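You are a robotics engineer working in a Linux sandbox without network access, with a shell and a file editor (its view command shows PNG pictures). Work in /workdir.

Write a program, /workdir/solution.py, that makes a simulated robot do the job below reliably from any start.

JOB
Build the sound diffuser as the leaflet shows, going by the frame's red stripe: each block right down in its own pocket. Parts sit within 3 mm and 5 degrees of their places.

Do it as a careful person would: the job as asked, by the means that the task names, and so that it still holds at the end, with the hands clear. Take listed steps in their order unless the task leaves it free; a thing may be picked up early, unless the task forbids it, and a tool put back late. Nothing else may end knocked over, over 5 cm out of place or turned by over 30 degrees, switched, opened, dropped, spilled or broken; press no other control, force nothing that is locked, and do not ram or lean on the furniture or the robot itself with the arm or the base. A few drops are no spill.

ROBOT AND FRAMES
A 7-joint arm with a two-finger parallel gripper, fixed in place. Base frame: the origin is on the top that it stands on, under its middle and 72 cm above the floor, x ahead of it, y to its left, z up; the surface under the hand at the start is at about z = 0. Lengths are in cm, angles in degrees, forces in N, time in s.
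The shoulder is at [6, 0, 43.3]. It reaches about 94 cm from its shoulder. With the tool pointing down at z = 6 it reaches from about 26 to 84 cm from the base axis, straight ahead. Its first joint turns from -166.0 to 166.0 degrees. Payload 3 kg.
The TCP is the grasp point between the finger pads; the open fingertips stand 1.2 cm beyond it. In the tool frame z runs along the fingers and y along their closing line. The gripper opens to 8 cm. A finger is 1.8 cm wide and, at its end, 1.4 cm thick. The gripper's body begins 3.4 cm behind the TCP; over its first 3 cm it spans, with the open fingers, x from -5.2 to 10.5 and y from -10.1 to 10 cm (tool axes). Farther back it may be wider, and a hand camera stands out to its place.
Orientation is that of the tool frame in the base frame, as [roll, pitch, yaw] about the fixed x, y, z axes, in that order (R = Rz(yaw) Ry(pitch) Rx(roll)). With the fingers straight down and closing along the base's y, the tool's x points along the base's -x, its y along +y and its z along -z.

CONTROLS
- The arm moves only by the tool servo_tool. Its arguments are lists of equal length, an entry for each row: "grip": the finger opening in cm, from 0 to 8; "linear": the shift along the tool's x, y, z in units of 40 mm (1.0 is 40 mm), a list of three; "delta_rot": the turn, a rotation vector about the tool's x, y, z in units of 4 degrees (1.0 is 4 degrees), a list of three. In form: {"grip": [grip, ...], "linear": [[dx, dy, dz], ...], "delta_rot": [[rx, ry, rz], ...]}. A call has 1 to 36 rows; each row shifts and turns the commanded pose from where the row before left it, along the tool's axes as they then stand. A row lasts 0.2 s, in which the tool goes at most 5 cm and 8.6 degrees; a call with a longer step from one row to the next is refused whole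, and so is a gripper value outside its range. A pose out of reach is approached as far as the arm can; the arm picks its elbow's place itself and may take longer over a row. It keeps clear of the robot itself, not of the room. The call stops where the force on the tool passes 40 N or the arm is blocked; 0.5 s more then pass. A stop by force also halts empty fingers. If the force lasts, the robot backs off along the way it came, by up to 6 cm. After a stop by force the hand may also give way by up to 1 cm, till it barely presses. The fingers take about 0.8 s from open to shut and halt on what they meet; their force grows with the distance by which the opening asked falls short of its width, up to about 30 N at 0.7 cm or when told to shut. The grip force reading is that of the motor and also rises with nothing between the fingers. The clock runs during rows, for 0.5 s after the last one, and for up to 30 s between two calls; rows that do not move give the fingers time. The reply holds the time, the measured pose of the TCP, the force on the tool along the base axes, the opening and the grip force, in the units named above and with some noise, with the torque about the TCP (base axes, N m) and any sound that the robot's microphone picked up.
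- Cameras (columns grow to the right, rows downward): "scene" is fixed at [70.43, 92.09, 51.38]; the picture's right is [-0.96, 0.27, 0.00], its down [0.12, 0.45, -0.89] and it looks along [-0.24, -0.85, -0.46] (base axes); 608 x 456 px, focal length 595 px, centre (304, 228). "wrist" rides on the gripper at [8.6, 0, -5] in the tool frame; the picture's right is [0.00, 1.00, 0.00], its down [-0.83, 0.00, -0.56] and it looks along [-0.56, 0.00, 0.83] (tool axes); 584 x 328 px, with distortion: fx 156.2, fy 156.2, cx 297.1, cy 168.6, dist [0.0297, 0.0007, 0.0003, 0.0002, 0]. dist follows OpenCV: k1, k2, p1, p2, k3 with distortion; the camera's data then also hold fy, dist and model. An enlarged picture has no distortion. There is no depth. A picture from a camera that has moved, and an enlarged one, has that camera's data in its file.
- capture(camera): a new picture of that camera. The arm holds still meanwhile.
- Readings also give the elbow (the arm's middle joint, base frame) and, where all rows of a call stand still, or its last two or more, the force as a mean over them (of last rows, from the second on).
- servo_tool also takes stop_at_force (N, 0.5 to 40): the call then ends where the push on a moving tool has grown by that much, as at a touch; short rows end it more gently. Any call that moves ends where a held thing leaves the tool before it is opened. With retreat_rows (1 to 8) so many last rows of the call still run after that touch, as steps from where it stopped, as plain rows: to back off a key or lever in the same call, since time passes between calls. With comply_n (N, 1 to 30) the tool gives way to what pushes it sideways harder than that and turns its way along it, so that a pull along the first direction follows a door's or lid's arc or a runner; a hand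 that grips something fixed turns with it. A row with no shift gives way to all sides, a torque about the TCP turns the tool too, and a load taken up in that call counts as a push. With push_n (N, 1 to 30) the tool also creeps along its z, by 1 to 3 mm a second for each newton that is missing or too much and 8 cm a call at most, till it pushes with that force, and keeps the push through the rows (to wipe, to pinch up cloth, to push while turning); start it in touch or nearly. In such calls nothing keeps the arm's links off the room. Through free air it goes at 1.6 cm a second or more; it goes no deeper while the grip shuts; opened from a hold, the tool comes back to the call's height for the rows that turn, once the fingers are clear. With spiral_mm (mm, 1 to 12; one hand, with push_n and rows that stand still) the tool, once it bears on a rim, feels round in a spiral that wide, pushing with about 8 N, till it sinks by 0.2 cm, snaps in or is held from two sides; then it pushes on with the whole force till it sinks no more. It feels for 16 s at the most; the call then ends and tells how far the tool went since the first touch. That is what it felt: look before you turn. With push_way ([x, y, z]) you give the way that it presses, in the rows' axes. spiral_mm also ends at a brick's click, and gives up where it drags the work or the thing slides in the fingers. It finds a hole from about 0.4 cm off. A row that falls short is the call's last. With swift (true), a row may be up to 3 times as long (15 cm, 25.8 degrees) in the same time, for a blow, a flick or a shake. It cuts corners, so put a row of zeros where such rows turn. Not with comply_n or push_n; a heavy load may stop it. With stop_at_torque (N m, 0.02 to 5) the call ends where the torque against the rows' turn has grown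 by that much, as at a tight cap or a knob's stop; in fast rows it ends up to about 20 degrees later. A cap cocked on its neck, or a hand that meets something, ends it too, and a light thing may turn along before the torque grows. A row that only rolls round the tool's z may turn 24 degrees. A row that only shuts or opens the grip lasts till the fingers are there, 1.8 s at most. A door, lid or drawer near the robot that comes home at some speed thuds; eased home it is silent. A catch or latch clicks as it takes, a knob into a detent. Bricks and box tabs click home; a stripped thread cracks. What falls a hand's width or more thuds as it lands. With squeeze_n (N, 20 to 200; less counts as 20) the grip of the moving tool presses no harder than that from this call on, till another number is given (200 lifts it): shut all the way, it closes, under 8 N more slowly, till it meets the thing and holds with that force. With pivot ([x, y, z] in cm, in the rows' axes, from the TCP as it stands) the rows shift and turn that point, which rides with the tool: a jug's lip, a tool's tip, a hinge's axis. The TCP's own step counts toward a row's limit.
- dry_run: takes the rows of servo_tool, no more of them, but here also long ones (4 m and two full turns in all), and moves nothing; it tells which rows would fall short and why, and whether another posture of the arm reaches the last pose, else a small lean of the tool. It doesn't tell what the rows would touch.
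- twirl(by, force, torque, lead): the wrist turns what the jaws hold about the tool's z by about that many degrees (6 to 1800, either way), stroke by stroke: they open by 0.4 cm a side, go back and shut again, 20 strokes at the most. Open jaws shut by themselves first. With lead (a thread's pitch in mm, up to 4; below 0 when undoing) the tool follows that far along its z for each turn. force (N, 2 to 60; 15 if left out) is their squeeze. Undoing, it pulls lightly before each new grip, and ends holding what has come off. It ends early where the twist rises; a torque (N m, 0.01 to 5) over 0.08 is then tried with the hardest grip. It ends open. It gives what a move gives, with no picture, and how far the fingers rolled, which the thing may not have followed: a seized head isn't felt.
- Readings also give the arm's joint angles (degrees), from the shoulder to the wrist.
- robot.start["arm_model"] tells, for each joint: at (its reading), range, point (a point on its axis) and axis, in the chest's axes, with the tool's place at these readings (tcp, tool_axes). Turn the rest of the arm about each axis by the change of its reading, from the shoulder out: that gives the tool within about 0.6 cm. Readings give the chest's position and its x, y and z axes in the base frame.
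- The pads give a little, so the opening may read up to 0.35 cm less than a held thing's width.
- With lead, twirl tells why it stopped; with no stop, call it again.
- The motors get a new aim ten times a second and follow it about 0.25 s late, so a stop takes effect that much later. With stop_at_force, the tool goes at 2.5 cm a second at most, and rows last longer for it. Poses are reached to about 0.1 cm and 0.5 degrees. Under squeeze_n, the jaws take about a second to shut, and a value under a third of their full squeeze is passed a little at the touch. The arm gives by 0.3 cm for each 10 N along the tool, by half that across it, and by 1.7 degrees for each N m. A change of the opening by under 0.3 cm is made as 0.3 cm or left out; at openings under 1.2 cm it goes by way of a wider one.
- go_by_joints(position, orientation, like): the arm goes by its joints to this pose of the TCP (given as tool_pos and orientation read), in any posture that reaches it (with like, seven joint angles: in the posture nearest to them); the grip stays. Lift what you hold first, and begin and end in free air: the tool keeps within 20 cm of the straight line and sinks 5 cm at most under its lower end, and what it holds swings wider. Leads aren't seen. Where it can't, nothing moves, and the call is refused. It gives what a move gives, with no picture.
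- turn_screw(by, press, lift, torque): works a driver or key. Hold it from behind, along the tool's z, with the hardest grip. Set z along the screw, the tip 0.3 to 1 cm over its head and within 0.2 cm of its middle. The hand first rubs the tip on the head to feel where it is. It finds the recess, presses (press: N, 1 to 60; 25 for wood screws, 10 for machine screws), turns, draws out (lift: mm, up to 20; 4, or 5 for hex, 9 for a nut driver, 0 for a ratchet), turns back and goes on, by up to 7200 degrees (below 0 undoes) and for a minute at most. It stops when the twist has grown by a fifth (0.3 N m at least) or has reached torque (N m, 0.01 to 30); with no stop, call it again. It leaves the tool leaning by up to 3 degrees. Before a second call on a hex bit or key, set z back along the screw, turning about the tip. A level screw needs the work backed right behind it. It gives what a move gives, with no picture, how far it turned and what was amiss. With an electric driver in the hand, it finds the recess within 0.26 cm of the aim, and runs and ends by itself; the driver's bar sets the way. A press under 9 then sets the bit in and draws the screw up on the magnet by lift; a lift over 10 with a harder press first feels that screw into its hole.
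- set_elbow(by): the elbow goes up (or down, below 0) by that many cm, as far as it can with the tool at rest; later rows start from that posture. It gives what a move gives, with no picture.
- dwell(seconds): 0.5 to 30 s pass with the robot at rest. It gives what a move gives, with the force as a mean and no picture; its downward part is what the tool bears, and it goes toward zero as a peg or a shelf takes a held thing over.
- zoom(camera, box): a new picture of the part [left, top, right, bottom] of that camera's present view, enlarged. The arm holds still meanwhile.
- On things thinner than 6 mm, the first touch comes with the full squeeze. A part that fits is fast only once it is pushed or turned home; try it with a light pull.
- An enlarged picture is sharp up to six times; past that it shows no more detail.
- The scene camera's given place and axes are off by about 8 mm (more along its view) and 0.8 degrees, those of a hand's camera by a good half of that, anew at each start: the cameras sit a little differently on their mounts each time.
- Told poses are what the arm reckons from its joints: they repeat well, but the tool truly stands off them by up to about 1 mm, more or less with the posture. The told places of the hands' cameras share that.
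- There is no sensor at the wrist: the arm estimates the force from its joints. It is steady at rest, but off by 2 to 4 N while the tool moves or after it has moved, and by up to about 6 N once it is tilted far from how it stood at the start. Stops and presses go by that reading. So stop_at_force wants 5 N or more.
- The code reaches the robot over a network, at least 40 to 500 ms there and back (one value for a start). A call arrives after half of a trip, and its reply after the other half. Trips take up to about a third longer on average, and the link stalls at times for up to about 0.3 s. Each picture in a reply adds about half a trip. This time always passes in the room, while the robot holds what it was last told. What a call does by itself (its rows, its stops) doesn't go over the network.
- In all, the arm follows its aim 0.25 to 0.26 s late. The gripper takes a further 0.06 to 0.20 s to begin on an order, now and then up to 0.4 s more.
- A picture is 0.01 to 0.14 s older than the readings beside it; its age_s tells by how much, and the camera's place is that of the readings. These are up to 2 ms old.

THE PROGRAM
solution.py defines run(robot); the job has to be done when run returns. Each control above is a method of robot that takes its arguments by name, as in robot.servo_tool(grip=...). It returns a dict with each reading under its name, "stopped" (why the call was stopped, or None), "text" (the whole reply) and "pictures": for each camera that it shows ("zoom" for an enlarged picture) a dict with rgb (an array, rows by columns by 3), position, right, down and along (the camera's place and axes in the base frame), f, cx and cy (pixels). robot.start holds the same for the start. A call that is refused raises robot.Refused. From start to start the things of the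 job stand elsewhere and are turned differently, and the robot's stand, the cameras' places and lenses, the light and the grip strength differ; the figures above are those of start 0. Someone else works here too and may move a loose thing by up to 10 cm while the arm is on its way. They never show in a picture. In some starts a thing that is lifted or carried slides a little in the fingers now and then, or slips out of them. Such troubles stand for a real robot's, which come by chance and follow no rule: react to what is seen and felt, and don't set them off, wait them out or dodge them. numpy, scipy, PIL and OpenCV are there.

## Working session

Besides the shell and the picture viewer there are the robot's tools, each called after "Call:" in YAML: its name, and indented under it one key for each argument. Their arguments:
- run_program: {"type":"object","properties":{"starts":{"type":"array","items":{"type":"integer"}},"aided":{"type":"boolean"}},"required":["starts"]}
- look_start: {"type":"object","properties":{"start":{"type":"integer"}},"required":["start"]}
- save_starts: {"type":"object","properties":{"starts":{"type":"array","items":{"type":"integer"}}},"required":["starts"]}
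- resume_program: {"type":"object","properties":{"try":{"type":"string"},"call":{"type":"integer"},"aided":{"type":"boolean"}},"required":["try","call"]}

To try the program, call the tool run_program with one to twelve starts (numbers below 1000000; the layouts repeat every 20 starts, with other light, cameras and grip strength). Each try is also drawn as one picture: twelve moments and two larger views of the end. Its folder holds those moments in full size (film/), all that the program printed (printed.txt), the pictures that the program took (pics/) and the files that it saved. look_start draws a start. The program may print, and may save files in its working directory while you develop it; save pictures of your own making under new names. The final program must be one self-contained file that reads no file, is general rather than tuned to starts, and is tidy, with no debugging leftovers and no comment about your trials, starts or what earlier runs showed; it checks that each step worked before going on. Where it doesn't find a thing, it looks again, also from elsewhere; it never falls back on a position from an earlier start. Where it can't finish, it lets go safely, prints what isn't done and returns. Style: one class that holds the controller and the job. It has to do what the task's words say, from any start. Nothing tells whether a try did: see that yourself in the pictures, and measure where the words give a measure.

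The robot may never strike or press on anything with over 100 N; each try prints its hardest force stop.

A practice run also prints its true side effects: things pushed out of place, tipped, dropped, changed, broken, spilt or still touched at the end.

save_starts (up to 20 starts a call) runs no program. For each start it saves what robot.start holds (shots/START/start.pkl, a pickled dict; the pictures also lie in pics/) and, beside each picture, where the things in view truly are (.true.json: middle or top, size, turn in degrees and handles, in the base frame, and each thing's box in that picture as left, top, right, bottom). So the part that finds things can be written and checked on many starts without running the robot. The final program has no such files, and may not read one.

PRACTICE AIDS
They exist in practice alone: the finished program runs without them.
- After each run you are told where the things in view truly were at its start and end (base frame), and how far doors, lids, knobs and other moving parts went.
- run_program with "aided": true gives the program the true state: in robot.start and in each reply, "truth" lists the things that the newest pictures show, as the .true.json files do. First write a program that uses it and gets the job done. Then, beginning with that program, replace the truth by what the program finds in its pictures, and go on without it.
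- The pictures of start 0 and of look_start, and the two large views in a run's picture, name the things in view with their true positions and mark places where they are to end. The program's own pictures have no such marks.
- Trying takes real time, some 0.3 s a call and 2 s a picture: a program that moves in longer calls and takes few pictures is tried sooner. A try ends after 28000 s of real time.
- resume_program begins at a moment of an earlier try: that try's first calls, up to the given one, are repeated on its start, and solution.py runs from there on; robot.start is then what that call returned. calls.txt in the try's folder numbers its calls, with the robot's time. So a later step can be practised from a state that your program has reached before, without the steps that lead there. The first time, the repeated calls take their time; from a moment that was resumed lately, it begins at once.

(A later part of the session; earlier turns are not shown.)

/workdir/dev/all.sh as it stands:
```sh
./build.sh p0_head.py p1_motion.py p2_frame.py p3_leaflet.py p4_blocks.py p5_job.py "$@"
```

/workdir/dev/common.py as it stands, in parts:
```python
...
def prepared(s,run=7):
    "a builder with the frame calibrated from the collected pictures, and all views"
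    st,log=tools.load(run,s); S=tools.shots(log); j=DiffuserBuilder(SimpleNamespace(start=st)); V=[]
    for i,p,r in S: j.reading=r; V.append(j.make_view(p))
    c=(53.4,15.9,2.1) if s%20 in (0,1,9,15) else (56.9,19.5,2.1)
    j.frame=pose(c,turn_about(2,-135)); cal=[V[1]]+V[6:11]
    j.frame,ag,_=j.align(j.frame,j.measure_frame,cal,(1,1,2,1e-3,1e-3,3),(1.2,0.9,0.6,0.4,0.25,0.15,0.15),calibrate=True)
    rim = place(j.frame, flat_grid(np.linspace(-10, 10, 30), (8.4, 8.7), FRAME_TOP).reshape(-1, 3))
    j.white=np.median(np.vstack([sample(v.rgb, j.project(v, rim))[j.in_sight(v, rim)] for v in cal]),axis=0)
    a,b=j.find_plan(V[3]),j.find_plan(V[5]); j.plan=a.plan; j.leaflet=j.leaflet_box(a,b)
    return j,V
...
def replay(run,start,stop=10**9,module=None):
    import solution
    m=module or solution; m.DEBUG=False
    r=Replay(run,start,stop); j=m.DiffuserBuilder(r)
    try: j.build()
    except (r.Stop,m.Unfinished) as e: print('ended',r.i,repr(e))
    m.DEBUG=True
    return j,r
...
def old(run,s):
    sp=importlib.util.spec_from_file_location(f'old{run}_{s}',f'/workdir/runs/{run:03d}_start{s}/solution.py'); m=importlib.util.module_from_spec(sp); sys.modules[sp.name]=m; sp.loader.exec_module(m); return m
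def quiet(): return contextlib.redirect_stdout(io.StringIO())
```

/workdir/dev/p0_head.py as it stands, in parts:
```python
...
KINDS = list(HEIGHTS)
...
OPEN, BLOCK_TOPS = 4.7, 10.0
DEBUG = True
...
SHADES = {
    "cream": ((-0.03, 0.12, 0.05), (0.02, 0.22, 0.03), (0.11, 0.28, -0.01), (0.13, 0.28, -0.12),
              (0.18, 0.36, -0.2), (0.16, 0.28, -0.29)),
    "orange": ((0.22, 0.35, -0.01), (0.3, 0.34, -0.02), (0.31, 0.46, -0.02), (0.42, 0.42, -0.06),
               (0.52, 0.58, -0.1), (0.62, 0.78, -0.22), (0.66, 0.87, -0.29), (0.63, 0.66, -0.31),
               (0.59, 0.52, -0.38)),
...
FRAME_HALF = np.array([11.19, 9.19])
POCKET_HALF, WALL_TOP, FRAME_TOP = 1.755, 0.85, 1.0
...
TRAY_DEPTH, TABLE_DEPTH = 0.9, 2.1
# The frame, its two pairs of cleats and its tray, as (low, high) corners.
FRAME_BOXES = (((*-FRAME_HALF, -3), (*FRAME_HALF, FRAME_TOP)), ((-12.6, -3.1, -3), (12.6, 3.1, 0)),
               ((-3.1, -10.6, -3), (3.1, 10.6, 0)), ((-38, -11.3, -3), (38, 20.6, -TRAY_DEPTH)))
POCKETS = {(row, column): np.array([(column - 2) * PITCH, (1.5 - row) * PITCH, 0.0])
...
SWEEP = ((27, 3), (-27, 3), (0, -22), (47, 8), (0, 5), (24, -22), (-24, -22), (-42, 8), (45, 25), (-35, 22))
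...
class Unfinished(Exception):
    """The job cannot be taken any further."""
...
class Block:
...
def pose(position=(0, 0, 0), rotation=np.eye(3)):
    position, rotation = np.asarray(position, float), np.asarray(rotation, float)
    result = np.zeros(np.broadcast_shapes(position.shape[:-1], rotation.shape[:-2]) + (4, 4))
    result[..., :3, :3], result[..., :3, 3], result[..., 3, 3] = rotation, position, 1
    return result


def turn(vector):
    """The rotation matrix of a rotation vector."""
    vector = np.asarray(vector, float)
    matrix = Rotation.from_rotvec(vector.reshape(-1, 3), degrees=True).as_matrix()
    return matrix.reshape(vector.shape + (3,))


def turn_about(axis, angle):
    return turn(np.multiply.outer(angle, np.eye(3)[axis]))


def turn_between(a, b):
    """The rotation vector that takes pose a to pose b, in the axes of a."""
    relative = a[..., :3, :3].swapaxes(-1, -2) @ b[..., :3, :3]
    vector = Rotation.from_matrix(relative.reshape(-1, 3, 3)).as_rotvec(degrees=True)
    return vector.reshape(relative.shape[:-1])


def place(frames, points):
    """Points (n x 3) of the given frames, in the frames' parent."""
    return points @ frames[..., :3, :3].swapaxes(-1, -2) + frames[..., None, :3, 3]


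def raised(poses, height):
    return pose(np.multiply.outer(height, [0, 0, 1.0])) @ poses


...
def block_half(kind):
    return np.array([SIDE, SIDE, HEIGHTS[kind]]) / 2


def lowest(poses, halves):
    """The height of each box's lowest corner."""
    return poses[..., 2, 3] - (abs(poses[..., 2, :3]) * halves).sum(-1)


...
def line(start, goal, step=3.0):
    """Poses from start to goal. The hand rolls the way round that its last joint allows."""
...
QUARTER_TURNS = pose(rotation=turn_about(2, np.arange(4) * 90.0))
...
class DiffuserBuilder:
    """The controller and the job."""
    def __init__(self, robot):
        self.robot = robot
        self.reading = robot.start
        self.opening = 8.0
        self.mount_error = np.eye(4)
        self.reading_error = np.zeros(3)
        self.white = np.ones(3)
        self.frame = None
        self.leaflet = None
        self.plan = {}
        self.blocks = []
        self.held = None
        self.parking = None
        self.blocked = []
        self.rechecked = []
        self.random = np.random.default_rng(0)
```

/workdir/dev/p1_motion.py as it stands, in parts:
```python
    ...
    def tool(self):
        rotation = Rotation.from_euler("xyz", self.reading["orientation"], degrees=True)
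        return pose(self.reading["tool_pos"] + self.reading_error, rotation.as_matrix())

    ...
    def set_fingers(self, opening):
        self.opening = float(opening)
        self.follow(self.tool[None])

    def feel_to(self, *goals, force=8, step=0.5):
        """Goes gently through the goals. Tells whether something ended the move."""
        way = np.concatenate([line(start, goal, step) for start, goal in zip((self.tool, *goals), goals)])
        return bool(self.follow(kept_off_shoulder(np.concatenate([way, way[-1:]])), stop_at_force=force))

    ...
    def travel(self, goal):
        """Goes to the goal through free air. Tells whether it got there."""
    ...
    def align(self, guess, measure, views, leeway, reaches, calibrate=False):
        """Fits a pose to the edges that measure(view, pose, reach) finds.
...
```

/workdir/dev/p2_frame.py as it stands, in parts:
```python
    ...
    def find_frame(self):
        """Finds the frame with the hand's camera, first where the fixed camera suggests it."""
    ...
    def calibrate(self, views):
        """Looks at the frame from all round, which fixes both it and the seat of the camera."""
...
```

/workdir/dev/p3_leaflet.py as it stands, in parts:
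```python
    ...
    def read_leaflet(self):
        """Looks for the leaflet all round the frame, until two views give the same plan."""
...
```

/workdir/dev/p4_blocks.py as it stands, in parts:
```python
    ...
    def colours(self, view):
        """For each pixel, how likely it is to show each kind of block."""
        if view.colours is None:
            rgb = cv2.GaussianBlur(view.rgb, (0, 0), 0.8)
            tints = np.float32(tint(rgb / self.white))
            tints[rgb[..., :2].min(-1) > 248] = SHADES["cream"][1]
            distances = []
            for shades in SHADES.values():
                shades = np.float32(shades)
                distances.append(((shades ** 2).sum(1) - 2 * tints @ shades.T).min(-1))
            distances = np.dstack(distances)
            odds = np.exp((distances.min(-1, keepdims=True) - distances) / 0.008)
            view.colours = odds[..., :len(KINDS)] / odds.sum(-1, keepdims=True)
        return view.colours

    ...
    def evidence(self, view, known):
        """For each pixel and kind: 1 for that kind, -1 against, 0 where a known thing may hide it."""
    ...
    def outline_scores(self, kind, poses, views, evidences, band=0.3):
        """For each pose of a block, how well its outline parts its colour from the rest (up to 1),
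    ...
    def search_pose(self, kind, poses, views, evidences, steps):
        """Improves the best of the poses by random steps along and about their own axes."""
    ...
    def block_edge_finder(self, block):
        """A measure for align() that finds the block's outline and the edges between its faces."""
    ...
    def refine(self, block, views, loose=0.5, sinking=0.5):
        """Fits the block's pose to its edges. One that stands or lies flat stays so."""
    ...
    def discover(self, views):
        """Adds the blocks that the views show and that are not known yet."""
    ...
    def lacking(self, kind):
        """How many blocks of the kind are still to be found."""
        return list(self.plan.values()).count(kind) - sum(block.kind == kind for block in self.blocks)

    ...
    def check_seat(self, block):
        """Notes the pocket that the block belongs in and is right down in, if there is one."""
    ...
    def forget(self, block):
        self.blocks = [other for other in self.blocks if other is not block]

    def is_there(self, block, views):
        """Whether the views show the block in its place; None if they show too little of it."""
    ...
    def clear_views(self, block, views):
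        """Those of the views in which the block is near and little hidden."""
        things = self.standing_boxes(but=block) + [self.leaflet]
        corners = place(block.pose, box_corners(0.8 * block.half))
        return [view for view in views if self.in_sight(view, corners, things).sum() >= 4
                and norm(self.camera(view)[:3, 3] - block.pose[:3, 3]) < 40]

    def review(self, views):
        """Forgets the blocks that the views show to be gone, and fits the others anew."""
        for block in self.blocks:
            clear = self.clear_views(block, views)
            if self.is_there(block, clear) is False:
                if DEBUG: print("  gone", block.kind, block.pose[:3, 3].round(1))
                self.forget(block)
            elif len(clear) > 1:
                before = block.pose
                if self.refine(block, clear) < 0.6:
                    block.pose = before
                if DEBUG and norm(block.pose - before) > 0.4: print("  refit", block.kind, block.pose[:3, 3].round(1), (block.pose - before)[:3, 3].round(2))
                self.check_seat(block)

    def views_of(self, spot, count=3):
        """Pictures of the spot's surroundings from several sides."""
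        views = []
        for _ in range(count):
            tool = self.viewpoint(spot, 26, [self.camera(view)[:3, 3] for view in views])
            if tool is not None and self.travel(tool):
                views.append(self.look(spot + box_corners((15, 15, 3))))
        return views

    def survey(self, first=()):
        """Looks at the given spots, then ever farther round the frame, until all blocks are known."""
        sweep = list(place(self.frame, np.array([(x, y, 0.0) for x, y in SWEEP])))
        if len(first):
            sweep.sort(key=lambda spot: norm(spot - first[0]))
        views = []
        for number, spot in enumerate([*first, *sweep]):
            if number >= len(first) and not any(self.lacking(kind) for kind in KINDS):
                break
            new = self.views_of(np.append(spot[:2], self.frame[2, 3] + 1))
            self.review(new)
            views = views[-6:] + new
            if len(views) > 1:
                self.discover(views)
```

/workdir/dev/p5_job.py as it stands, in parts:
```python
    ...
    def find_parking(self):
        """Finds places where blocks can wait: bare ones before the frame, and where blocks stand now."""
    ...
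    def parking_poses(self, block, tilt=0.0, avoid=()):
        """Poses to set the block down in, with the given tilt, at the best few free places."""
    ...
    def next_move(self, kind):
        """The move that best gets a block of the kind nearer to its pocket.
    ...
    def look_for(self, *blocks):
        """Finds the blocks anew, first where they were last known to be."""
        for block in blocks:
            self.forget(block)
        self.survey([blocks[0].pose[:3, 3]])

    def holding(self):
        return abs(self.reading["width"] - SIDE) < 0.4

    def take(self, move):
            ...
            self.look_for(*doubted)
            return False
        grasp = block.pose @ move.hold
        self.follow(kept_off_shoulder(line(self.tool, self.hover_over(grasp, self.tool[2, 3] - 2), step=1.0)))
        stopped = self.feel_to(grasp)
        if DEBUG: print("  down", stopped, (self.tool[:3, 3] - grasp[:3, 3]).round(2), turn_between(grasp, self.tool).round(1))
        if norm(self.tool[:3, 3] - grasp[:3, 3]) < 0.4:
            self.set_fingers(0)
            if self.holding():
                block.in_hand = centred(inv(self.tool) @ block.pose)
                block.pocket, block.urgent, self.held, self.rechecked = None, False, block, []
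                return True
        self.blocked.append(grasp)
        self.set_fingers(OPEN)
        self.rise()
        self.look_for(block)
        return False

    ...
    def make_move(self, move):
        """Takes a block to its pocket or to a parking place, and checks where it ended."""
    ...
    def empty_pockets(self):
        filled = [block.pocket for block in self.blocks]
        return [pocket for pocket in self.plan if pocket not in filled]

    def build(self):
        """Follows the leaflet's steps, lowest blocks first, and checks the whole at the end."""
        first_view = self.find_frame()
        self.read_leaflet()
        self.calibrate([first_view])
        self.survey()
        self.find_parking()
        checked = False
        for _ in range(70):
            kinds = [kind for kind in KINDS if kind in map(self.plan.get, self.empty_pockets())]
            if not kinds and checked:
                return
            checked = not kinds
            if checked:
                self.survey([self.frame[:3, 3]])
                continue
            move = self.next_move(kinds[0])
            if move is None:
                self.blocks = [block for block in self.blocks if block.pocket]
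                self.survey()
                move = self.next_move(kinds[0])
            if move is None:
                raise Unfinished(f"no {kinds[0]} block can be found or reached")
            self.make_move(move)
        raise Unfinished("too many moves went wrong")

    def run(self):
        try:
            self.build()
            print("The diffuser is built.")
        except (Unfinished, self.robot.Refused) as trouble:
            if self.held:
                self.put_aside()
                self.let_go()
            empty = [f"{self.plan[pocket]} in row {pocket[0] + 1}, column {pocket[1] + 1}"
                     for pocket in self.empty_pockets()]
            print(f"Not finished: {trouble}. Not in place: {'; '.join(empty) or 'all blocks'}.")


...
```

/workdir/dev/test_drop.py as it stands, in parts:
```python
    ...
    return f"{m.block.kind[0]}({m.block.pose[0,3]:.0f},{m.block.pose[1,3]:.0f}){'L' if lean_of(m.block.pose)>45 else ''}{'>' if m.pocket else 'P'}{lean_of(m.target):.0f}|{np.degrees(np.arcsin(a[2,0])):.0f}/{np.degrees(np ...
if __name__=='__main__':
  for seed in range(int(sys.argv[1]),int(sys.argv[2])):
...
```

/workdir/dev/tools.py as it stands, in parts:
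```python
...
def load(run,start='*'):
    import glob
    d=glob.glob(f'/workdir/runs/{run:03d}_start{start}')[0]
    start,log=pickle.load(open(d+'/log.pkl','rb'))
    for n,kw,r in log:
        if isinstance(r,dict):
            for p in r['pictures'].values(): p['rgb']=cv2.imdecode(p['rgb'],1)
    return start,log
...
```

View /workdir/dev/z.png

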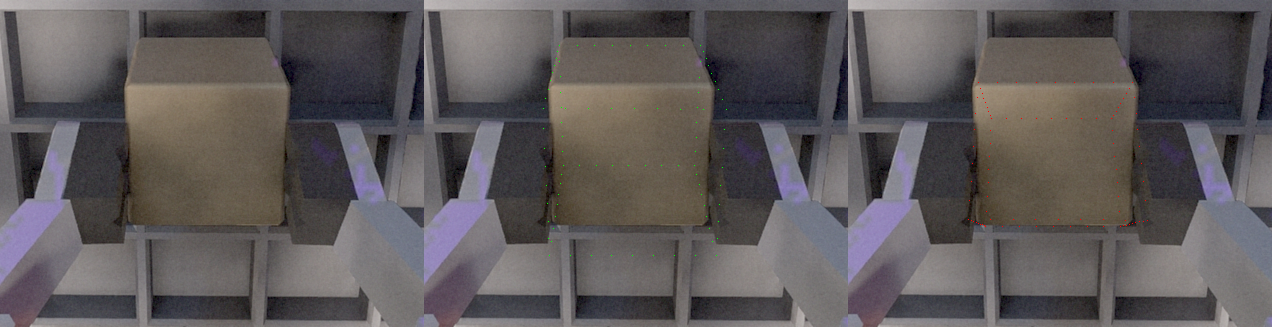

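```bash
cd /workdir/dev; cat > t17.py <<'E'
from common import *
# gathers all in-hand views of the logged runs
import copy
for run,s in [tuple(map(int,a.split(':'))) for a in sys.argv[1:]]:
    m=old(run,s); orig=m.DiffuserBuilder.measure_hold; out=[]
    def spy(self,v):
        a=self.held.in_hand.copy(); r=orig(self,v); d=inv(a)@self.held.in_hand
        if norm(d[:3,3])>.3 or norm(turn_between(np.eye(4),d))>3 or not r or len(out)<2:
            S={k:x for k,x in self.__dict__.items() if k in('mount_error','white','frame','leaflet','plan','reading','opening')}
            S['reading']={k:x for k,x in S['reading'].items() if k!='pictures'}
            vv=copy.copy(v); vv.colours=None
            out.append((f"{run}:{s}:{self.reading['time_s']}",S,[(b.kind,b.pose) for b in self.blocks if b is not self.held],self.held.kind,a,vv))
        return r
    m.DiffuserBuilder.measure_hold=spy
    with quiet(): replay(run,s,module=m)
    pickle.dump(out,open(f'/tmp/hold{run}_{s}.pkl','wb'))
E
(python t17.py 14:17 14:12 14:13 14:14 14:16 > /tmp/a.txt 2>&1 & python t17.py 14:19 12:5 12:6 12:10 12:11 > /tmp/b.txt 2>&1; wait); cat /tmp/a.txt /tmp/b.txt
cat > t18.py <<'E'
from common import *
def cases():
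  for f in sorted(glob.glob('/tmp/hold*.pkl')):
    for name,S,bl,kind,a,v in pickle.load(open(f,'rb')):
        j=DiffuserBuilder(SimpleNamespace(start={})); j.__dict__.update(S); j.held=Block(kind,np.eye(4),block_half(kind),in_hand=a)
        j.blocks=[Block(k,p,block_half(k)) for k,p in bl]+[j.held]
        yield name,j,v
if __name__=='__main__':
  for name,j,v in cases():
    b=j.held; ex=v.tool@b.in_hand; res=[]
    ev=[j.evidence(v,j.blocks[:-1])]
    for pitch in (0,-15,15,-30,30,-45,45):
        g=v.tool@pose(rotation=turn_about(1,pitch))@b.in_hand
        g,_=j.search_pose(b.kind,g[None].repeat(20,0),[v],ev,(0.35,0,0.5,0,0,0))
        f,ag,_=j.align(g,j.block_edge_finder(b),[v],(0.25,0.1,0.3,1,5,1),(0.45,0.3,0.2,0.12,0.08))
        d=inv(ex)@f; res.append((round(ag,2),round(j.outline_scores(b.kind,f[None],[v],ev,.25)[0][0],2),int(turn_between(ex,f)[1].round()),*d[[0,2],3].round(1)))
    res=sorted({tuple(map(float,r)) for r in res},reverse=True)
    if abs(res[0][2])>2 or abs(res[0][4])>.3 or res[0][0]<.6: print(name,b.kind,res[:3])
E
python t18.py
```

```text
12:10:167.9 cream [(0.56, 0.6, 29.0, 0.0, -1.6), (0.54, 0.66, 14.0, 0.2, -1.6), (0.45, 0.59, 0.0, 0.3, -1.7)]
12:11:168.4 orange [(0.8, 0.62, -29.0, 0.0, 0.6), (0.79, 0.7, -46.0, 0.0, 0.3), (0.67, 0.77, 13.0, 0.3, -0.0)]
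12:5:113.3 cream [(0.85, 0.58, 44.0, 0.4, 0.1), (0.83, 0.58, 0.0, -0.0, -0.3), (0.8, 0.56, 14.0, 0.1, -0.4)]
12:5:121.0 cream [(0.85, 0.52, 44.0, 0.4, 0.4), (0.81, 0.51, 1.0, -0.0, -0.0), (0.75, 0.56, 28.0, 0.5, 0.3)]
12:5:969.8 teal [(0.65, 0.77, -16.0, 2.4, -0.6), (0.44, 0.75, -31.0, 3.0, -0.2), (0.39, 0.73, -46.0, 3.3, -0.3)]
12:5:972.2 teal [(0.5, 0.71, -44.0, 3.3, -0.5), (0.44, 0.75, -31.0, 3.0, -0.2), (0.4, 0.77, -15.0, 2.4, -0.2)]
12:5:975.4 teal [(1.0, 0.87, -27.0, 0.7, 0.3), (1.0, 0.82, -17.0, 0.3, 0.2), (0.6, 0.72, -2.0, -0.1, -0.6)]
12:6:795.5 orange [(0.95, 0.73, 0.0, -0.1, -2.1), (0.77, 0.65, -31.0, 0.2, -1.4), (0.75, 0.73, -44.0, -0.1, -1.7)]
12:6:798.5 orange [(0.79, 0.78, -28.0, -0.5, -0.4), (0.66, 0.82, -3.0, 0.1, 0.1), (0.61, 0.79, -14.0, -0.5, -1.1)]
14:12:209.6 brown [(0.67, 0.58, 0.0, -0.1, -2.6), (0.64, 0.47, -46.0, 1.1, -1.2), (0.53, 0.39, -15.0, 1.0, -2.2)]
14:12:287.0 brown [(0.61, 0.48, 0.0, -0.4, -3.2), (0.58, 0.79, 13.0, 0.4, -2.8), (0.41, 0.35, -30.0, 3.0, -1.4)]
14:12:789.7 brown [(0.62, 0.47, -45.0, 1.5, -0.9), (0.57, 0.54, -16.0, 1.1, -2.2), (0.55, 0.5, -4.0, -0.2, -2.3)]
14:13:260.6 orange [(0.92, 0.71, -14.0, -0.3, -1.9), (0.77, 0.68, -44.0, 0.2, -1.7), (0.74, 0.5, -3.0, 0.6, -1.6)]
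14:13:265.3 orange [(1.0, 0.82, -26.0, -0.2, 0.1), (0.95, 0.82, -17.0, -0.1, 0.2), (0.62, 0.85, -6.0, 0.2, 0.0)]
14:13:471.3 cream [(0.56, 0.52, 31.0, -1.5, -1.6), (0.53, 0.53, -32.0, -0.8, -0.9), (0.5, 0.7, -45.0, -0.3, 0.3)]
14:13:593.5 teal [(0.9, 0.71, -13.0, -0.1, -1.9), (0.6, 0.71, 2.0, -0.5, -2.2), (0.6, 0.61, -31.0, 0.1, -1.6)]
14:14:178.1 teal [(1.0, 0.82, -1.0, -0.2, -1.9), (0.79, 0.55, -29.0, -0.0, -1.5), (0.69, 0.77, -16.0, -0.7, -2.1)]
14:14:181.7 teal [(0.59, 0.85, -3.0, -0.0, -0.5), (0.54, 0.82, -14.0, -0.6, -1.1), (0.45, 0.46, -46.0, 1.0, 1.0)]
14:16:140.7 orange [(0.64, 0.67, 46.0, 0.0, -1.3), (0.61, 0.78, 35.0, -0.0, -1.3), (0.59, 0.52, -31.0, -0.5, -0.6)]
14:16:755.6 teal [(1.0, 0.78, -3.0, -0.6, 0.1), (1.0, 0.67, -17.0, 0.0, 0.2), (0.74, 0.65, -26.0, 0.9, -0.5)]
14:16:944.5 brown [(1.0, 0.82, -1.0, -0.2, -1.9), (0.66, 0.6, -18.0, -0.5, -2.0), (0.62, 0.55, -45.0, 1.4, -1.1)]
14:17:209.7 brown [(0.65, 0.74, 14.0, 0.1, -1.2), (0.56, 0.69, -45.0, 1.3, -0.7), (0.55, 0.62, -30.0, 1.1, -0.7)]
14:19:120.2 cream [(1.0, 0.76, 2.0, -0.0, -0.5), (0.82, 0.79, 28.0, 0.5, -0.2), (0.82, 0.78, 14.0, 0.1, -0.6)]
14:19:149.1 orange [(0.67, 0.68, 47.0, 0.1, -1.0), (0.6, 0.76, 34.0, -0.1, -1.3), (0.55, 0.54, -31.0, -0.7, -0.9)]
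14:19:665.9 orange [(0.79, 0.51, 0.0, 0.0, -0.4), (0.71, 0.68, 47.0, 0.1, -1.4), (0.61, 0.6, 15.0, -0.3, -1.2)]
```

```bash
cd /workdir/runs; python - <<'E'
import re,glob
tot=0
for f in sorted(glob.glob('01[0-9]_*/debug.txt')):
    L=open(f).read().splitlines(); forced=False; first=False
    for i,l in enumerate(L):
        if ' move ' in l: mv=l; forced=False; first=True
        if 'FORCED' in l: forced=True
        if 'in hand' in l and not forced:
            n=[float(x) for x in re.findall(r'-?\d+\.?\d*',l)]; tot+=first
            if max(map(abs,n[:3]))>.22 or max(map(abs,n[3:6]))>2.5: print(f[:11],mv[:22],mv[mv.index('lean'):][:16],l[9:],'|',[x.strip()[:34] for x in L[i+1:i+4] if re.match('  (ins|park|no r)',x)][:1])
            first=False
print(tot)
E
```

```text
012_start10 137.9 move cream [39.5 lean [-23.  30.]  [ 0.29  0.01 -1.66] [-0.   8.8  0. ] [0.2  0.52 0.77] | []
012_start5/ 95.0 move cream [39.5  lean [10. 10.] c  [ 0.   -0.01 -0.28] [ 0.  -0.6 -0. ] [0.83 0.45 0.63] | ['insert [0.07 0.   0.73] [2.1, 0.9,']
012_start6/ 590.9 move cream [33.2 lean [0. 0.] cos  [ 0.   -0.   -0.27] [-0.   0.5 -0. ] [1.   0.6  0.64] | ['insert [-0.02  0.05  0.65] [-0.5, ']
012_start6/ 818.5 move orange [46. lean [-0. -0.] c  [-0.09 -0.   -0.25] [ 0.1  0.4 -0. ] [0.74 0.71 0.82] | ['insert [-0.01 -0.02 -0.09] [2.4, 0']
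012_start6/ 1227.7 move brown [74. lean [-20. -20.]  [-0.18  0.   -0.24] [-0.1  0.8  0. ] [0.97 0.52 0.82] | ['park True [ 0.01 -0.03 -0.23] [-1.']
014_start12 901.8 move brown [74.4 lean [-20. -20.]  [0.11 0.01 0.26] [ 0.2 -0.5 -0. ] [1.   0.5  0.79] | ['park True [-0.01  0.03  0.25] [2.1']
014_start13 452.3 move cream [44.3 lean [20. 20.] c  [-0.81  0.   -0.44] [  0.1 -42.6   0. ] [0.19 0.85 0.7 ] | ['no room for the hand']
014_start16 736.2 move teal [59.2  lean [-15.  56.]  [-0.58  0.01 -0.03] [-0.1 -2.6  0.3] [0.26 1.   0.81] | ['park True [ 0.03  0.05 -0.26] [-3.']
014_start17 663.5 move orange [29. lean [10. 10.] c  [ 0.06 -0.01 -0.23] [-0.1 -1.6  0. ] [0.76 0.68 0.65] | ['insert [0.01 0.05 0.76] [0.9, 0.7,']
014_start17 934.9 move brown [46.2 lean [0. 0.] cos  [-0.26 -0.02 -0.06] [-0.2 -0.5 -0. ] [0.98 0.72 0.82] | ['insert [-0.03  0.02 -0.01] [1.4, 0']
014_start19 98.9 move cream [39.4  lean [10. 10.] c  [ 0.01 -0.   -0.49] [ 0.   1.9 -0. ] [1.   0.82 0.79] | ['insert [0.03 0.05 0.08] [-0.3, -0.']
014_start19 616.3 move orange [46. lean [-0. -0.] c  [ 0.04  0.   -0.39] [0.  0.6 0. ] [0.74 0.7  0.78] | ['insert [ 0.06  0.09 -0.03] [1.4, -']
378
```

```bash
cd /workdir/runs; python - <<'E'
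import re,glob,numpy as np
for f in sorted(glob.glob('01[024]_*/debug.txt')):
    L=open(f).read().splitlines(); num=lambda l:[float(x) for x in re.findall(r'-?\d+\.?\d*',l)]
    cal=num([l for l in L if l.startswith('calibrated')][0]); first=[]; new=False
    for l in L:
        if ' move ' in l: new=True
        if l.startswith('  insert') and new: first.append(num(l)[2]>.3); new=False
    H=np.array([num(l)[:6] for l in L if 'in hand' in l]); H=H[abs(H[:,:3]).max(1)<.3]
    print(f[:11],'z',cal[2],'mount',cal[6:12],'miss',sum(first),len(first),'hold',np.median(H,0)[[0,2,4]].round(2),[num(l)[3:5] for l in L if l.startswith('  spiral')])
E
```

```text
010_start1/ z 2.217 mount [0.49, 0.32, -0.75, -0.32, -0.05, -0.07] miss 0 19 hold [-0.06 -0.02 -0.5 ] []
010_start15 z 2.157 mount [-0.32, 0.16, -0.7, 0.32, 0.57, 0.17] miss 0 4 hold [-0.04  0.01 -0.35] []
010_start3/ z 2.12 mount [0.21, -0.31, 0.01, 0.6, 0.45, 0.37] miss 0 19 hold [-0.04  0.02 -0.4 ] []
010_start4/ z 2.086 mount [-0.04, 0.34, -1.3, 0.4, -0.62, 0.31] miss 1 19 hold [-0.02  0.04 -0.25] []
012_start10 z 2.138 mount [0.13, 0.14, -0.41, 0.8, 0.1, 0.01] miss 3 21 hold [-0.04  0.   -0.3 ] []
012_start11 z 2.095 mount [-0.43, -0.3, 0.49, -0.05, 0.2, 0.47] miss 1 19 hold [-0.03  0.   -0.05] []
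012_start5/ z 2.094 mount [-0.21, 0.33, 0.83, -0.19, -0.28, 0.08] miss 3 20 hold [-0.03  0.   -0.1 ] []
012_start6/ z 2.274 mount [-0.05, -0.04, 0.74, 0.51, 0.24, 0.27] miss 5 21 hold [-0.02 -0.02 -0.1 ] []
014_start12 z 2.089 mount [-0.02, 0.13, -0.26, 0.15, 0.4, 0.02] miss 0 19 hold [-0.04  0.02 -0.4 ] []
014_start13 z 2.112 mount [-0.37, -0.54, 0.02, -0.19, -0.22, -0.05] miss 1 18 hold [-0.04  0.01 -0.2 ] [[-0.05, -0.25]]
014_start14 z 2.152 mount [0.06, -0.02, 0.06, 0.09, 0.55, 0.72] miss 1 19 hold [-0.05  0.   -0.4 ] [[-0.01, -0.04]]
014_start16 z 2.1 mount [0.24, -0.25, 0.06, 0.31, -0.27, -0.14] miss 1 18 hold [-0.03  0.02 -0.4 ] [[0.02, 0.21]]
014_start17 z 2.136 mount [0.13, -0.59, 0.36, -0.08, -0.36, -0.35] miss 5 18 hold [-0.08  0.   -0.4 ] [[-0.33, -0.05], [-0.16, -0.31], [-0.42, -0.08], [-0.06, 0.06], [-0.12, 0.01]]
014_start19 z 2.169 mount [0.15, -0.24, 0.2, 0.07, -0.14, -0.15] miss 1 19 hold [-0.04  0.   -0.2 ] [[-0.22, -0.1]]
```

```bash
cd /workdir/dev; python - <<'E'
s=open('p0_head.py').read()
s=s.replace('''# The frame, its two pairs of cleats and its tray, as (low, high) corners.
FRAME_BOXES = (((*-FRAME_HALF, -3), (*FRAME_HALF, FRAME_TOP)), ((-12.6, -3.1, -3), (12.6, 3.1, 0)),
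               ((-3.1, -10.6, -3), (3.1, 10.6, 0)), ((-38, -11.3, -3), (38, 20.6, -TRAY_DEPTH)))''','''# The frame, its two pairs of cleats, its tray and the back of the desk, as (low, high) corners.
FRAME_BOXES = (((*-FRAME_HALF, -3), (*FRAME_HALF, FRAME_TOP)), ((-12.6, -3.1, -3), (12.6, 3.1, 0)),
               ((-3.1, -10.6, -3), (3.1, 10.6, 0)), ((-38, -11.3, -3), (38, 20.6, -TRAY_DEPTH)),
               ((-100, 38, -3), (100, 60, 100)))''')
open('p0_head.py','w').write(s)

s=open('p4_blocks.py').read()
s=s.replace('''            tints[rgb[..., :2].min(-1) > 248] = SHADES["cream"][1]''','''            glare = np.clip(1.03 * self.white.min(), 225, 248)
            tints[rgb[..., :2].min(-1) > glare] = SHADES["cream"][1]''')
a=s.index("    def review("); b=s.index("    def views_of(")
s=s[:a]+'''    def review(self, views):
        """Forgets the blocks that the views show to be gone, and fits the others anew. Gives the gone ones."""
        gone = []
        for block in self.blocks:
            clear = self.clear_views(block, views)
            if self.is_there(block, clear) is False:
                if DEBUG: print("  gone", block.kind, block.pose[:3, 3].round(1))
                self.forget(block)
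                gone.append(block)
            elif len(clear) > 1:
                before = block.pose
                if self.refine(block, clear) < 0.6:
                    block.pose = before
                if DEBUG and norm(block.pose - before) > 0.4: print("  refit", block.kind, block.pose[:3, 3].round(1), (block.pose - before)[:3, 3].round(2))
                self.check_seat(block)
        return gone

'''+s[b:]
a=s.index("    def survey(")
s=s[:a]+'''    def survey(self, first=None):
        """Looks at the given spot, then ever farther round it or the frame, until all blocks are known."""
        spots = list(place(self.frame, np.array([(x, y, 0.0) for x, y in SWEEP])))
        if first is not None:
            spots = [first, *sorted(spots, key=lambda spot: norm(spot - first))]
        views = []
        for _ in range(len(SWEEP) + 5):
            new = self.views_of(np.append(spots.pop(0)[:2], self.frame[2, 3] + 1))
            gone = self.review(new)
            views = views[-6:] + new
            if len(views) > 1:
                self.discover(views)
            spots[:0] = [block.pose[:3, 3] for block in gone if self.lacking(block.kind)][:1]
            if not spots or not any(self.lacking(kind) for kind in KINDS):
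                return
'''
open('p4_blocks.py','w').write(s)

s=open('p5_job.py').read()
s=s.replace("self.survey([blocks[0].pose[:3, 3]])","self.survey(blocks[0].pose[:3, 3])")
s=s.replace('''        if self.holding():
            height = lowest(self.tool @ block.in_hand, block.half) - self.frame[2, 3] + TABLE_DEPTH
            self.feel_to(raised(self.tool, -height - 0.5), force=6, step=0.3)
''','''        for target in self.parking_poses(block)[::len(QUARTER_TURNS) * 2]:
            if not self.holding() or self.travel(pose((target - self.tool)[:3, 3] * (1, 1, 0)) @ self.tool):
                break
        if self.holding():
            height = lowest(self.tool @ block.in_hand, block.half) - self.frame[2, 3] + TABLE_DEPTH
            self.feel_to(raised(self.tool, -height - 0.5), force=6, step=0.3)
''').replace("[::len(QUARTER_TURNS) * 2]","[::8]")
a=s.index("    def build("); b=s.index("    def run(self)")
s=s[:a]+'''    def build(self):
        """Follows the leaflet's steps, lowest blocks first, and checks the whole at the end."""
        first_view = self.find_frame()
        self.read_leaflet()
        self.calibrate([first_view])
        self.survey()
        self.find_parking()
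        checked, searches = False, dict.fromkeys(KINDS, 0)
        for _ in range(MOST_MOVES):
            kinds = [kind for kind in KINDS if kind in map(self.plan.get, self.empty_pockets())]
            if not kinds and checked:
                return
            checked = not kinds
            if checked:
                self.survey(self.frame[:3, 3])
                continue
            for kind in kinds:
                move = self.next_move(kind)
                while move is None and searches[kind] < 2:
                    searches[kind] += 1
                    self.blocks = [block for block in self.blocks if block.pocket]
                    self.survey(self.frame[:3, 3])
                    move = self.next_move(kind)
                if move or kind not in map(self.plan.get, self.empty_pockets()):
                    break
            else:
                raise Unfinished(f"no {' or '.join(kinds)} block can be found or reached")
            if move:
                self.make_move(move)
        raise Unfinished("too many moves went wrong")

'''+s[b:]
open('p5_job.py','w').write(s)
E
grep -n "OPEN, BLOCK_TOPS" p0_head.py
```

```text
20:OPEN, BLOCK_TOPS = 4.7, 10.0
```

```bash
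cd /workdir/dev; python - <<'E'
s=open('p5_job.py').read()
a=s.index("        checked, searches = False"); b=s.index("    def run(self)")
s=s[:a]+'''        searches = dict.fromkeys(KINDS, 0)
        for _ in range(MOST_MOVES):
            if not self.empty_pockets():
                self.survey(self.frame[:3, 3])
                if not self.empty_pockets():
                    return
            for kind in sorted({self.plan[pocket] for pocket in self.empty_pockets()}, key=KINDS.index):
                move = self.next_move(kind)
                if move:
                    self.make_move(move)
                    break
                if searches[kind] < 2:
                    searches[kind] += 1
                    self.blocks = [block for block in self.blocks if block.pocket]
                    self.survey()
                    break
            else:
                raise Unfinished("the last blocks cannot be found or reached")
        raise Unfinished("too many moves went wrong")

'''+s[b:]
open('p5_job.py','w').write(s)
s=open('p0_head.py').read()
s=s.replace("OPEN, BLOCK_TOPS = 4.7, 10.0\n","OPEN, BLOCK_TOPS = 4.7, 10.0\nMOST_MOVES = 90\n")
open('p0_head.py','w').write(s)
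E
cat > t_drops.py <<'E'


_follow, _take = DiffuserBuilder.follow, DiffuserBuilder.take


def _take_armed(self, move):
    if not hasattr(self, "dice"):
        self.dice, self.drops = np.random.default_rng(int(self.robot.start["pictures"]["scene"]["rgb"].sum())), 0
    far = norm(move.block.pose[:2, 3]) > 80 or norm(move.block.pose[:2, 3]) < 36
    self.armed = self.dice.random() < (0.5 if far else 0.17) and self.drops < 7
    self.cut = self.dice.uniform(0.15, 0.45) if far else self.dice.uniform(0.2, 0.9)
    return _take(self, move)


def _follow_dropping(self, poses, **options):
    if self.held and self.opening == 0 and not options and len(poses) > 8 and self.armed:
        self.armed, self.drops = False, self.drops + 1
        cut = max(3, int(len(poses) * self.cut))
        tip = pose(rotation=turn(np.append(self.dice.normal(size=2) * 7, 0)))
        poses = np.concatenate([poses[:cut], line(poses[cut - 1], poses[cut - 1] @ tip)])
        if _follow(self, poses):
            return self.reading["stopped"]
        print("  FORCED DROP at", self.tool[:3, 3].round(1), self.held.kind)
        self.set_fingers(6)
        _follow(self, line(self.tool, raised(self.tool, 4)))
        self.set_fingers(0)
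        return "left the tool"
    return _follow(self, poses, **options)


DiffuserBuilder.follow, DiffuserBuilder.take = _follow_dropping, _take_armed
E
./all.sh t_drops.py rec.py; python test_drop.py 0 1 0.0
```

```text
0 26 drops 0 23 s 0 pushes 
```

Call:
run_program:
  starts: [20,21,22,29,35]

```text
start 20: the program ran to its end; ended at 1408 s after 595 calls; force stops 0; side effects: none; picture: runs/015_start20/film.png
truly, at the start (base frame, cm): teal diffuser block middle [75.8, 19.0, 4.5], turned -140.0 degrees; cream diffuser block middle [40.7, -6.5, 2.5], turned -133.0 degrees; brown diffuser block middle [66.2, 28.6, 5.5], turned -137.0 degrees; orange diffuser block middle [76.7, 28.0, 3.5], turned -94.0 degrees; teal diffuser block middle [66.2, 38.2, 4.5], turned -134.0 degrees; orange diffuser block middle [31.1, -6.5, 3.5], turned -138.0 degrees; brown diffuser block middle [34.3, -13.5, 5.5], turned 108.0 degrees; teal diffuser block middle [40.7, 3.1, 4.5], turned -135.0 degrees; cream diffuser block middle [31.1, 3.1, 2.5], turned -139.0 degrees; brown diffuser block middle [71.0, 43.0, 5.5], turned -132.0 degrees; cream diffuser block middle [71.0, 33.4, 2.5], turned -136.0 degrees; teal diffuser block middle [45.5, -1.7, 4.5], turned -140.0 degrees; cream diffuser block middle [35.9, 7.9, 2.5], turned -133.0 degrees; orange diffuser block middle [26.3, -1.7, 3.5], turned -137.0 degrees; cream diffuser block middle [71.0, 23.8, 2.5], turned -130.0 degrees; orange diffuser block middle [61.4, 33.4, 3.5], turned -134.0 degrees
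truly, at the end (base frame, cm): teal diffuser block middle [52.0, 17.4, 5.4], turned -135.0 degrees; cream diffuser block middle [49.1, 8.9, 3.4], turned -135.0 degrees; brown diffuser block middle [57.7, 17.4, 6.4], turned -45.0 degrees; orange diffuser block middle [54.8, 8.9, 4.4], turned -135.0 degrees; teal diffuser block middle [52.0, 6.1, 5.4], turned -136.0 degrees; orange diffuser block middle [52.0, 23.1, 4.4], turned -45.0 degrees; brown diffuser block middle [57.6, 11.7, 6.4], turned 135.0 degrees; teal diffuser block middle [43.5, 14.6, 5.4], turned -45.0 degrees; cream diffuser block middle [49.2, 14.6, 3.4], turned -135.0 degrees; brown diffuser block middle [49.2, 20.3, 6.4], turned -135.0 degrees; cream diffuser block middle [54.9, 20.2, 3.4], turned -135.0 degrees; teal diffuser block middle [51.9, 11.8, 5.4], turned -135.0 degrees; cream diffuser block middle [60.5, 14.6, 3.4], turned -135.0 degrees; orange diffuser block middle [46.3, 17.5, 4.4], turned -135.0 degrees; cream diffuser block middle [54.9, 25.9, 3.4], turned -135.0 degrees; orange diffuser block middle [60.5, 20.2, 4.4], turned -135.0 degrees
38 moves, 4 slips, 20 inserts; The diffuser is built.

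start 21: the program ran to its end; ended at 1927 s after 753 calls; force stops 0; side effects: none; picture: runs/015_start21/film.png
truly, at the start (base frame, cm): teal diffuser block middle [75.8, 18.9, 4.5], turned -140.0 degrees; cream diffuser block middle [40.7, -6.5, 2.5], turned -133.0 degrees; brown diffuser block middle [66.2, 28.6, 5.5], turned -137.0 degrees; orange diffuser block middle [75.8, 28.6, 3.5], turned -130.0 degrees; teal diffuser block middle [66.2, 38.2, 4.5], turned -134.0 degrees; orange diffuser block middle [31.1, -6.5, 3.5], turned -138.0 degrees; brown diffuser block middle [35.9, -11.3, 5.5], turned -131.0 degrees; teal diffuser block middle [40.7, 3.1, 4.5], turned -135.0 degrees; cream diffuser block middle [31.1, 3.1, 2.5], turned -139.0 degrees; brown diffuser block middle [71.0, 43.0, 5.5], turned -132.0 degrees; cream diffuser block middle [71.0, 33.4, 2.5], turned -136.0 degrees; teal diffuser block middle [45.5, -1.7, 4.5], turned -140.0 degrees; cream diffuser block middle [35.9, 7.9, 2.5], turned -133.0 degrees; orange diffuser block middle [26.3, -1.7, 3.5], turned -137.0 degrees; cream diffuser block middle [71.0, 23.8, 2.5], turned -130.0 degrees; orange diffuser block middle [61.4, 33.4, 3.5], turned -134.0 degrees
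truly, at the end (base frame, cm): teal diffuser block middle [63.3, 17.5, 5.4], turned -135.0 degrees; cream diffuser block middle [54.8, 20.3, 3.4], turned -45.0 degrees; brown diffuser block middle [49.2, 20.3, 6.4], turned -135.0 degrees; orange diffuser block middle [46.3, 11.7, 4.4], turned -135.0 degrees; teal diffuser block middle [43.5, 14.6, 5.4], turned -45.0 degrees; orange diffuser block middle [54.8, 9.0, 4.4], turned -135.0 degrees; brown diffuser block middle [57.6, 11.8, 6.4], turned -135.0 degrees; teal diffuser block middle [52.0, 6.1, 5.4], turned -135.0 degrees; cream diffuser block middle [49.2, 9.0, 3.4], turned -135.0 degrees; brown diffuser block middle [57.7, 23.1, 6.4], turned -135.0 degrees; cream diffuser block middle [49.1, 14.6, 3.4], turned -135.0 degrees; teal diffuser block middle [52.0, 11.8, 5.4], turned -135.0 degrees; cream diffuser block middle [60.5, 14.6, 3.4], turned -135.0 degrees; orange diffuser block middle [60.5, 20.3, 4.4], turned -45.0 degrees; cream diffuser block middle [54.8, 25.9, 3.4], turned -135.0 degrees; orange diffuser block middle [51.9, 23.1, 4.4], turned -135.0 degrees
49 moves, 6 slips, 19 inserts; The diffuser is built.

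start 22: the program ran to its end; ended at 1707 s after 694 calls; force stops 0; side effects: none; picture: runs/015_start22/film.png
truly, at the start (base frame, cm): teal diffuser block middle [79.3, 22.5, 4.5], turned -140.0 degrees; cream diffuser block middle [44.3, -3.0, 2.5], turned -133.0 degrees; brown diffuser block middle [69.7, 32.1, 5.5], turned -137.0 degrees; orange diffuser block middle [79.3, 32.1, 3.5], turned -130.0 degrees; teal diffuser block middle [69.7, 41.7, 4.5], turned -134.0 degrees; orange diffuser block middle [34.6, -3.0, 3.5], turned -138.0 degrees; brown diffuser block middle [40.7, -12.5, 5.5], turned -20.0 degrees; teal diffuser block middle [44.3, 6.6, 4.5], turned -135.0 degrees; cream diffuser block middle [34.6, 6.6, 2.5], turned -139.0 degrees; brown diffuser block middle [74.5, 46.5, 5.5], turned -132.0 degrees; cream diffuser block middle [74.5, 36.9, 2.5], turned -136.0 degrees; teal diffuser block middle [49.1, 1.8, 4.5], turned -140.0 degrees; cream diffuser block middle [39.5, 11.5, 2.5], turned -133.0 degrees; orange diffuser block middle [29.8, 1.8, 3.5], turned -137.0 degrees; cream diffuser block middle [74.5, 27.3, 2.5], turned -130.0 degrees; orange diffuser block middle [64.9, 36.9, 3.5], turned -134.0 degrees
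truly, at the end (base frame, cm): teal diffuser block middle [47.0, 18.1, 5.4], turned -135.0 degrees; cream diffuser block middle [64.0, 18.0, 3.4], turned -135.0 degrees; brown diffuser block middle [52.7, 23.7, 6.4], turned -135.0 degrees; orange diffuser block middle [55.5, 26.5, 4.4], turned -45.0 degrees; teal diffuser block middle [55.5, 20.9, 5.4], turned -135.0 degrees; orange diffuser block middle [58.3, 12.4, 4.4], turned -135.0 degrees; brown diffuser block middle [61.1, 26.5, 6.4], turned 45.0 degrees; teal diffuser block middle [55.4, 9.6, 5.4], turned -135.0 degrees; cream diffuser block middle [52.7, 18.0, 3.4], turned -135.0 degrees; brown diffuser block middle [61.1, 20.9, 6.4], turned -135.0 degrees; cream diffuser block middle [52.6, 12.3, 3.4], turned 135.0 degrees; teal diffuser block middle [55.5, 15.2, 5.4], turned 45.0 degrees; cream diffuser block middle [58.3, 23.7, 3.4], turned -135.0 degrees; orange diffuser block middle [63.9, 23.7, 4.4], turned -135.0 degrees; cream diffuser block middle [58.3, 29.3, 3.4], turned -135.0 degrees; orange diffuser block middle [49.8, 20.8, 4.4], turned -136.0 degrees
44 moves, 0 slips, 20 inserts; The diffuser is built.

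start 29: the program ran to its end; ended at 1716 s after 681 calls; force stops 0; side effects: none; picture: runs/015_start29/film.png
truly, at the start (base frame, cm): teal diffuser block middle [75.8, 18.9, 4.5], turned -140.0 degrees; cream diffuser block middle [40.7, -6.5, 2.5], turned -133.0 degrees; brown diffuser block middle [66.2, 28.6, 5.5], turned -137.0 degrees; orange diffuser block middle [75.8, 28.6, 3.5], turned -130.0 degrees; teal diffuser block middle [66.2, 38.2, 4.5], turned -134.0 degrees; orange diffuser block middle [31.1, -6.5, 3.5], turned -138.0 degrees; brown diffuser block middle [34.9, -13.6, 5.5], turned 112.0 degrees; teal diffuser block middle [40.7, 3.1, 4.5], turned -135.0 degrees; cream diffuser block middle [31.1, 3.1, 2.5], turned -139.0 degrees; brown diffuser block middle [71.0, 43.0, 5.5], turned -132.0 degrees; cream diffuser block middle [71.0, 33.4, 2.5], turned -136.0 degrees; teal diffuser block middle [45.5, -1.7, 4.5], turned -140.0 degrees; cream diffuser block middle [35.9, 7.9, 2.5], turned -133.0 degrees; orange diffuser block middle [26.3, -1.7, 3.5], turned -137.0 degrees; cream diffuser block middle [71.0, 23.8, 2.5], turned -130.0 degrees; orange diffuser block middle [61.4, 33.4, 3.5], turned -134.0 degrees
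truly, at the end (base frame, cm): teal diffuser block middle [51.9, 6.0, 5.4], turned 135.0 degrees; cream diffuser block middle [54.8, 20.2, 3.4], turned -135.0 degrees; brown diffuser block middle [57.6, 22.9, 6.4], turned 135.0 degrees; orange diffuser block middle [60.4, 20.1, 4.4], turned -135.0 degrees; teal diffuser block middle [52.0, 17.3, 5.4], turned -135.0 degrees; orange diffuser block middle [54.8, 8.8, 4.4], turned -135.0 degrees; brown diffuser block middle [57.6, 11.7, 6.4], turned 135.0 degrees; teal diffuser block middle [63.3, 17.4, 5.4], turned -135.0 degrees; cream diffuser block middle [49.1, 14.4, 3.4], turned -135.0 degrees; brown diffuser block middle [49.1, 20.1, 6.4], turned -135.0 degrees; cream diffuser block middle [49.1, 8.8, 3.4], turned -135.0 degrees; teal diffuser block middle [43.5, 14.5, 5.4], turned -45.0 degrees; cream diffuser block middle [60.4, 14.5, 3.4], turned -135.0 degrees; orange diffuser block middle [46.3, 11.6, 4.4], turned -136.0 degrees; cream diffuser block middle [54.8, 25.8, 3.4], turned -134.0 degrees; orange diffuser block middle [52.0, 23.0, 4.4], turned -135.0 degrees
47 moves, 0 slips, 19 inserts; The diffuser is built.

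start 35: the program ran to its end; ended at 1318 s after 565 calls; force stops 0; side effects: none; picture: runs/015_start35/film.png
truly, at the start (base frame, cm): teal diffuser block middle [75.8, 18.9, 4.5], turned -140.0 degrees; cream diffuser block middle [40.7, -6.5, 2.5], turned -133.0 degrees; brown diffuser block middle [66.2, 27.4, 5.5], turned 81.0 degrees; orange diffuser block middle [75.8, 28.6, 3.5], turned -130.0 degrees; teal diffuser block middle [66.2, 38.2, 4.5], turned -134.0 degrees; orange diffuser block middle [31.1, -6.5, 3.5], turned -138.0 degrees; brown diffuser block middle [36.1, -16.3, 5.5], turned -135.0 degrees; teal diffuser block middle [40.7, 3.1, 4.5], turned -135.0 degrees; cream diffuser block middle [31.1, 3.1, 2.5], turned -139.0 degrees; brown diffuser block middle [71.0, 43.0, 5.5], turned -132.0 degrees; cream diffuser block middle [71.0, 33.4, 2.5], turned -136.0 degrees; teal diffuser block middle [45.5, -1.7, 4.5], turned -140.0 degrees; cream diffuser block middle [35.9, 7.9, 2.5], turned -133.0 degrees; orange diffuser block middle [26.3, -1.7, 3.5], turned -137.0 degrees; cream diffuser block middle [71.0, 23.8, 2.5], turned -130.0 degrees; orange diffuser block middle [61.4, 33.4, 3.5], turned -134.0 degrees
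truly, at the end (base frame, cm): teal diffuser block middle [52.0, 6.0, 5.4], turned -135.0 degrees; cream diffuser block middle [49.2, 14.5, 3.4], turned -45.0 degrees; brown diffuser block middle [57.6, 11.6, 6.4], turned 45.0 degrees; orange diffuser block middle [51.9, 23.0, 4.4], turned -45.0 degrees; teal diffuser block middle [52.0, 17.3, 5.4], turned -135.0 degrees; orange diffuser block middle [46.3, 17.3, 4.4], turned -135.0 degrees; brown diffuser block middle [57.7, 23.0, 6.4], turned -45.0 degrees; teal diffuser block middle [52.0, 11.7, 5.4], turned -135.0 degrees; cream diffuser block middle [49.1, 8.8, 3.4], turned -134.0 degrees; brown diffuser block middle [49.1, 20.2, 6.4], turned -135.0 degrees; cream diffuser block middle [54.8, 25.7, 3.4], turned -135.0 degrees; teal diffuser block middle [63.3, 17.4, 5.4], turned -135.0 degrees; cream diffuser block middle [60.5, 14.5, 3.4], turned -135.0 degrees; orange diffuser block middle [46.4, 11.7, 4.4], turned -134.0 degrees; cream diffuser block middle [54.8, 20.2, 3.4], turned -135.0 degrees; orange diffuser block middle [60.4, 20.1, 4.4], turned -134.0 degrees
36 moves, 2 slips, 19 inserts; The diffuser is built.
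```

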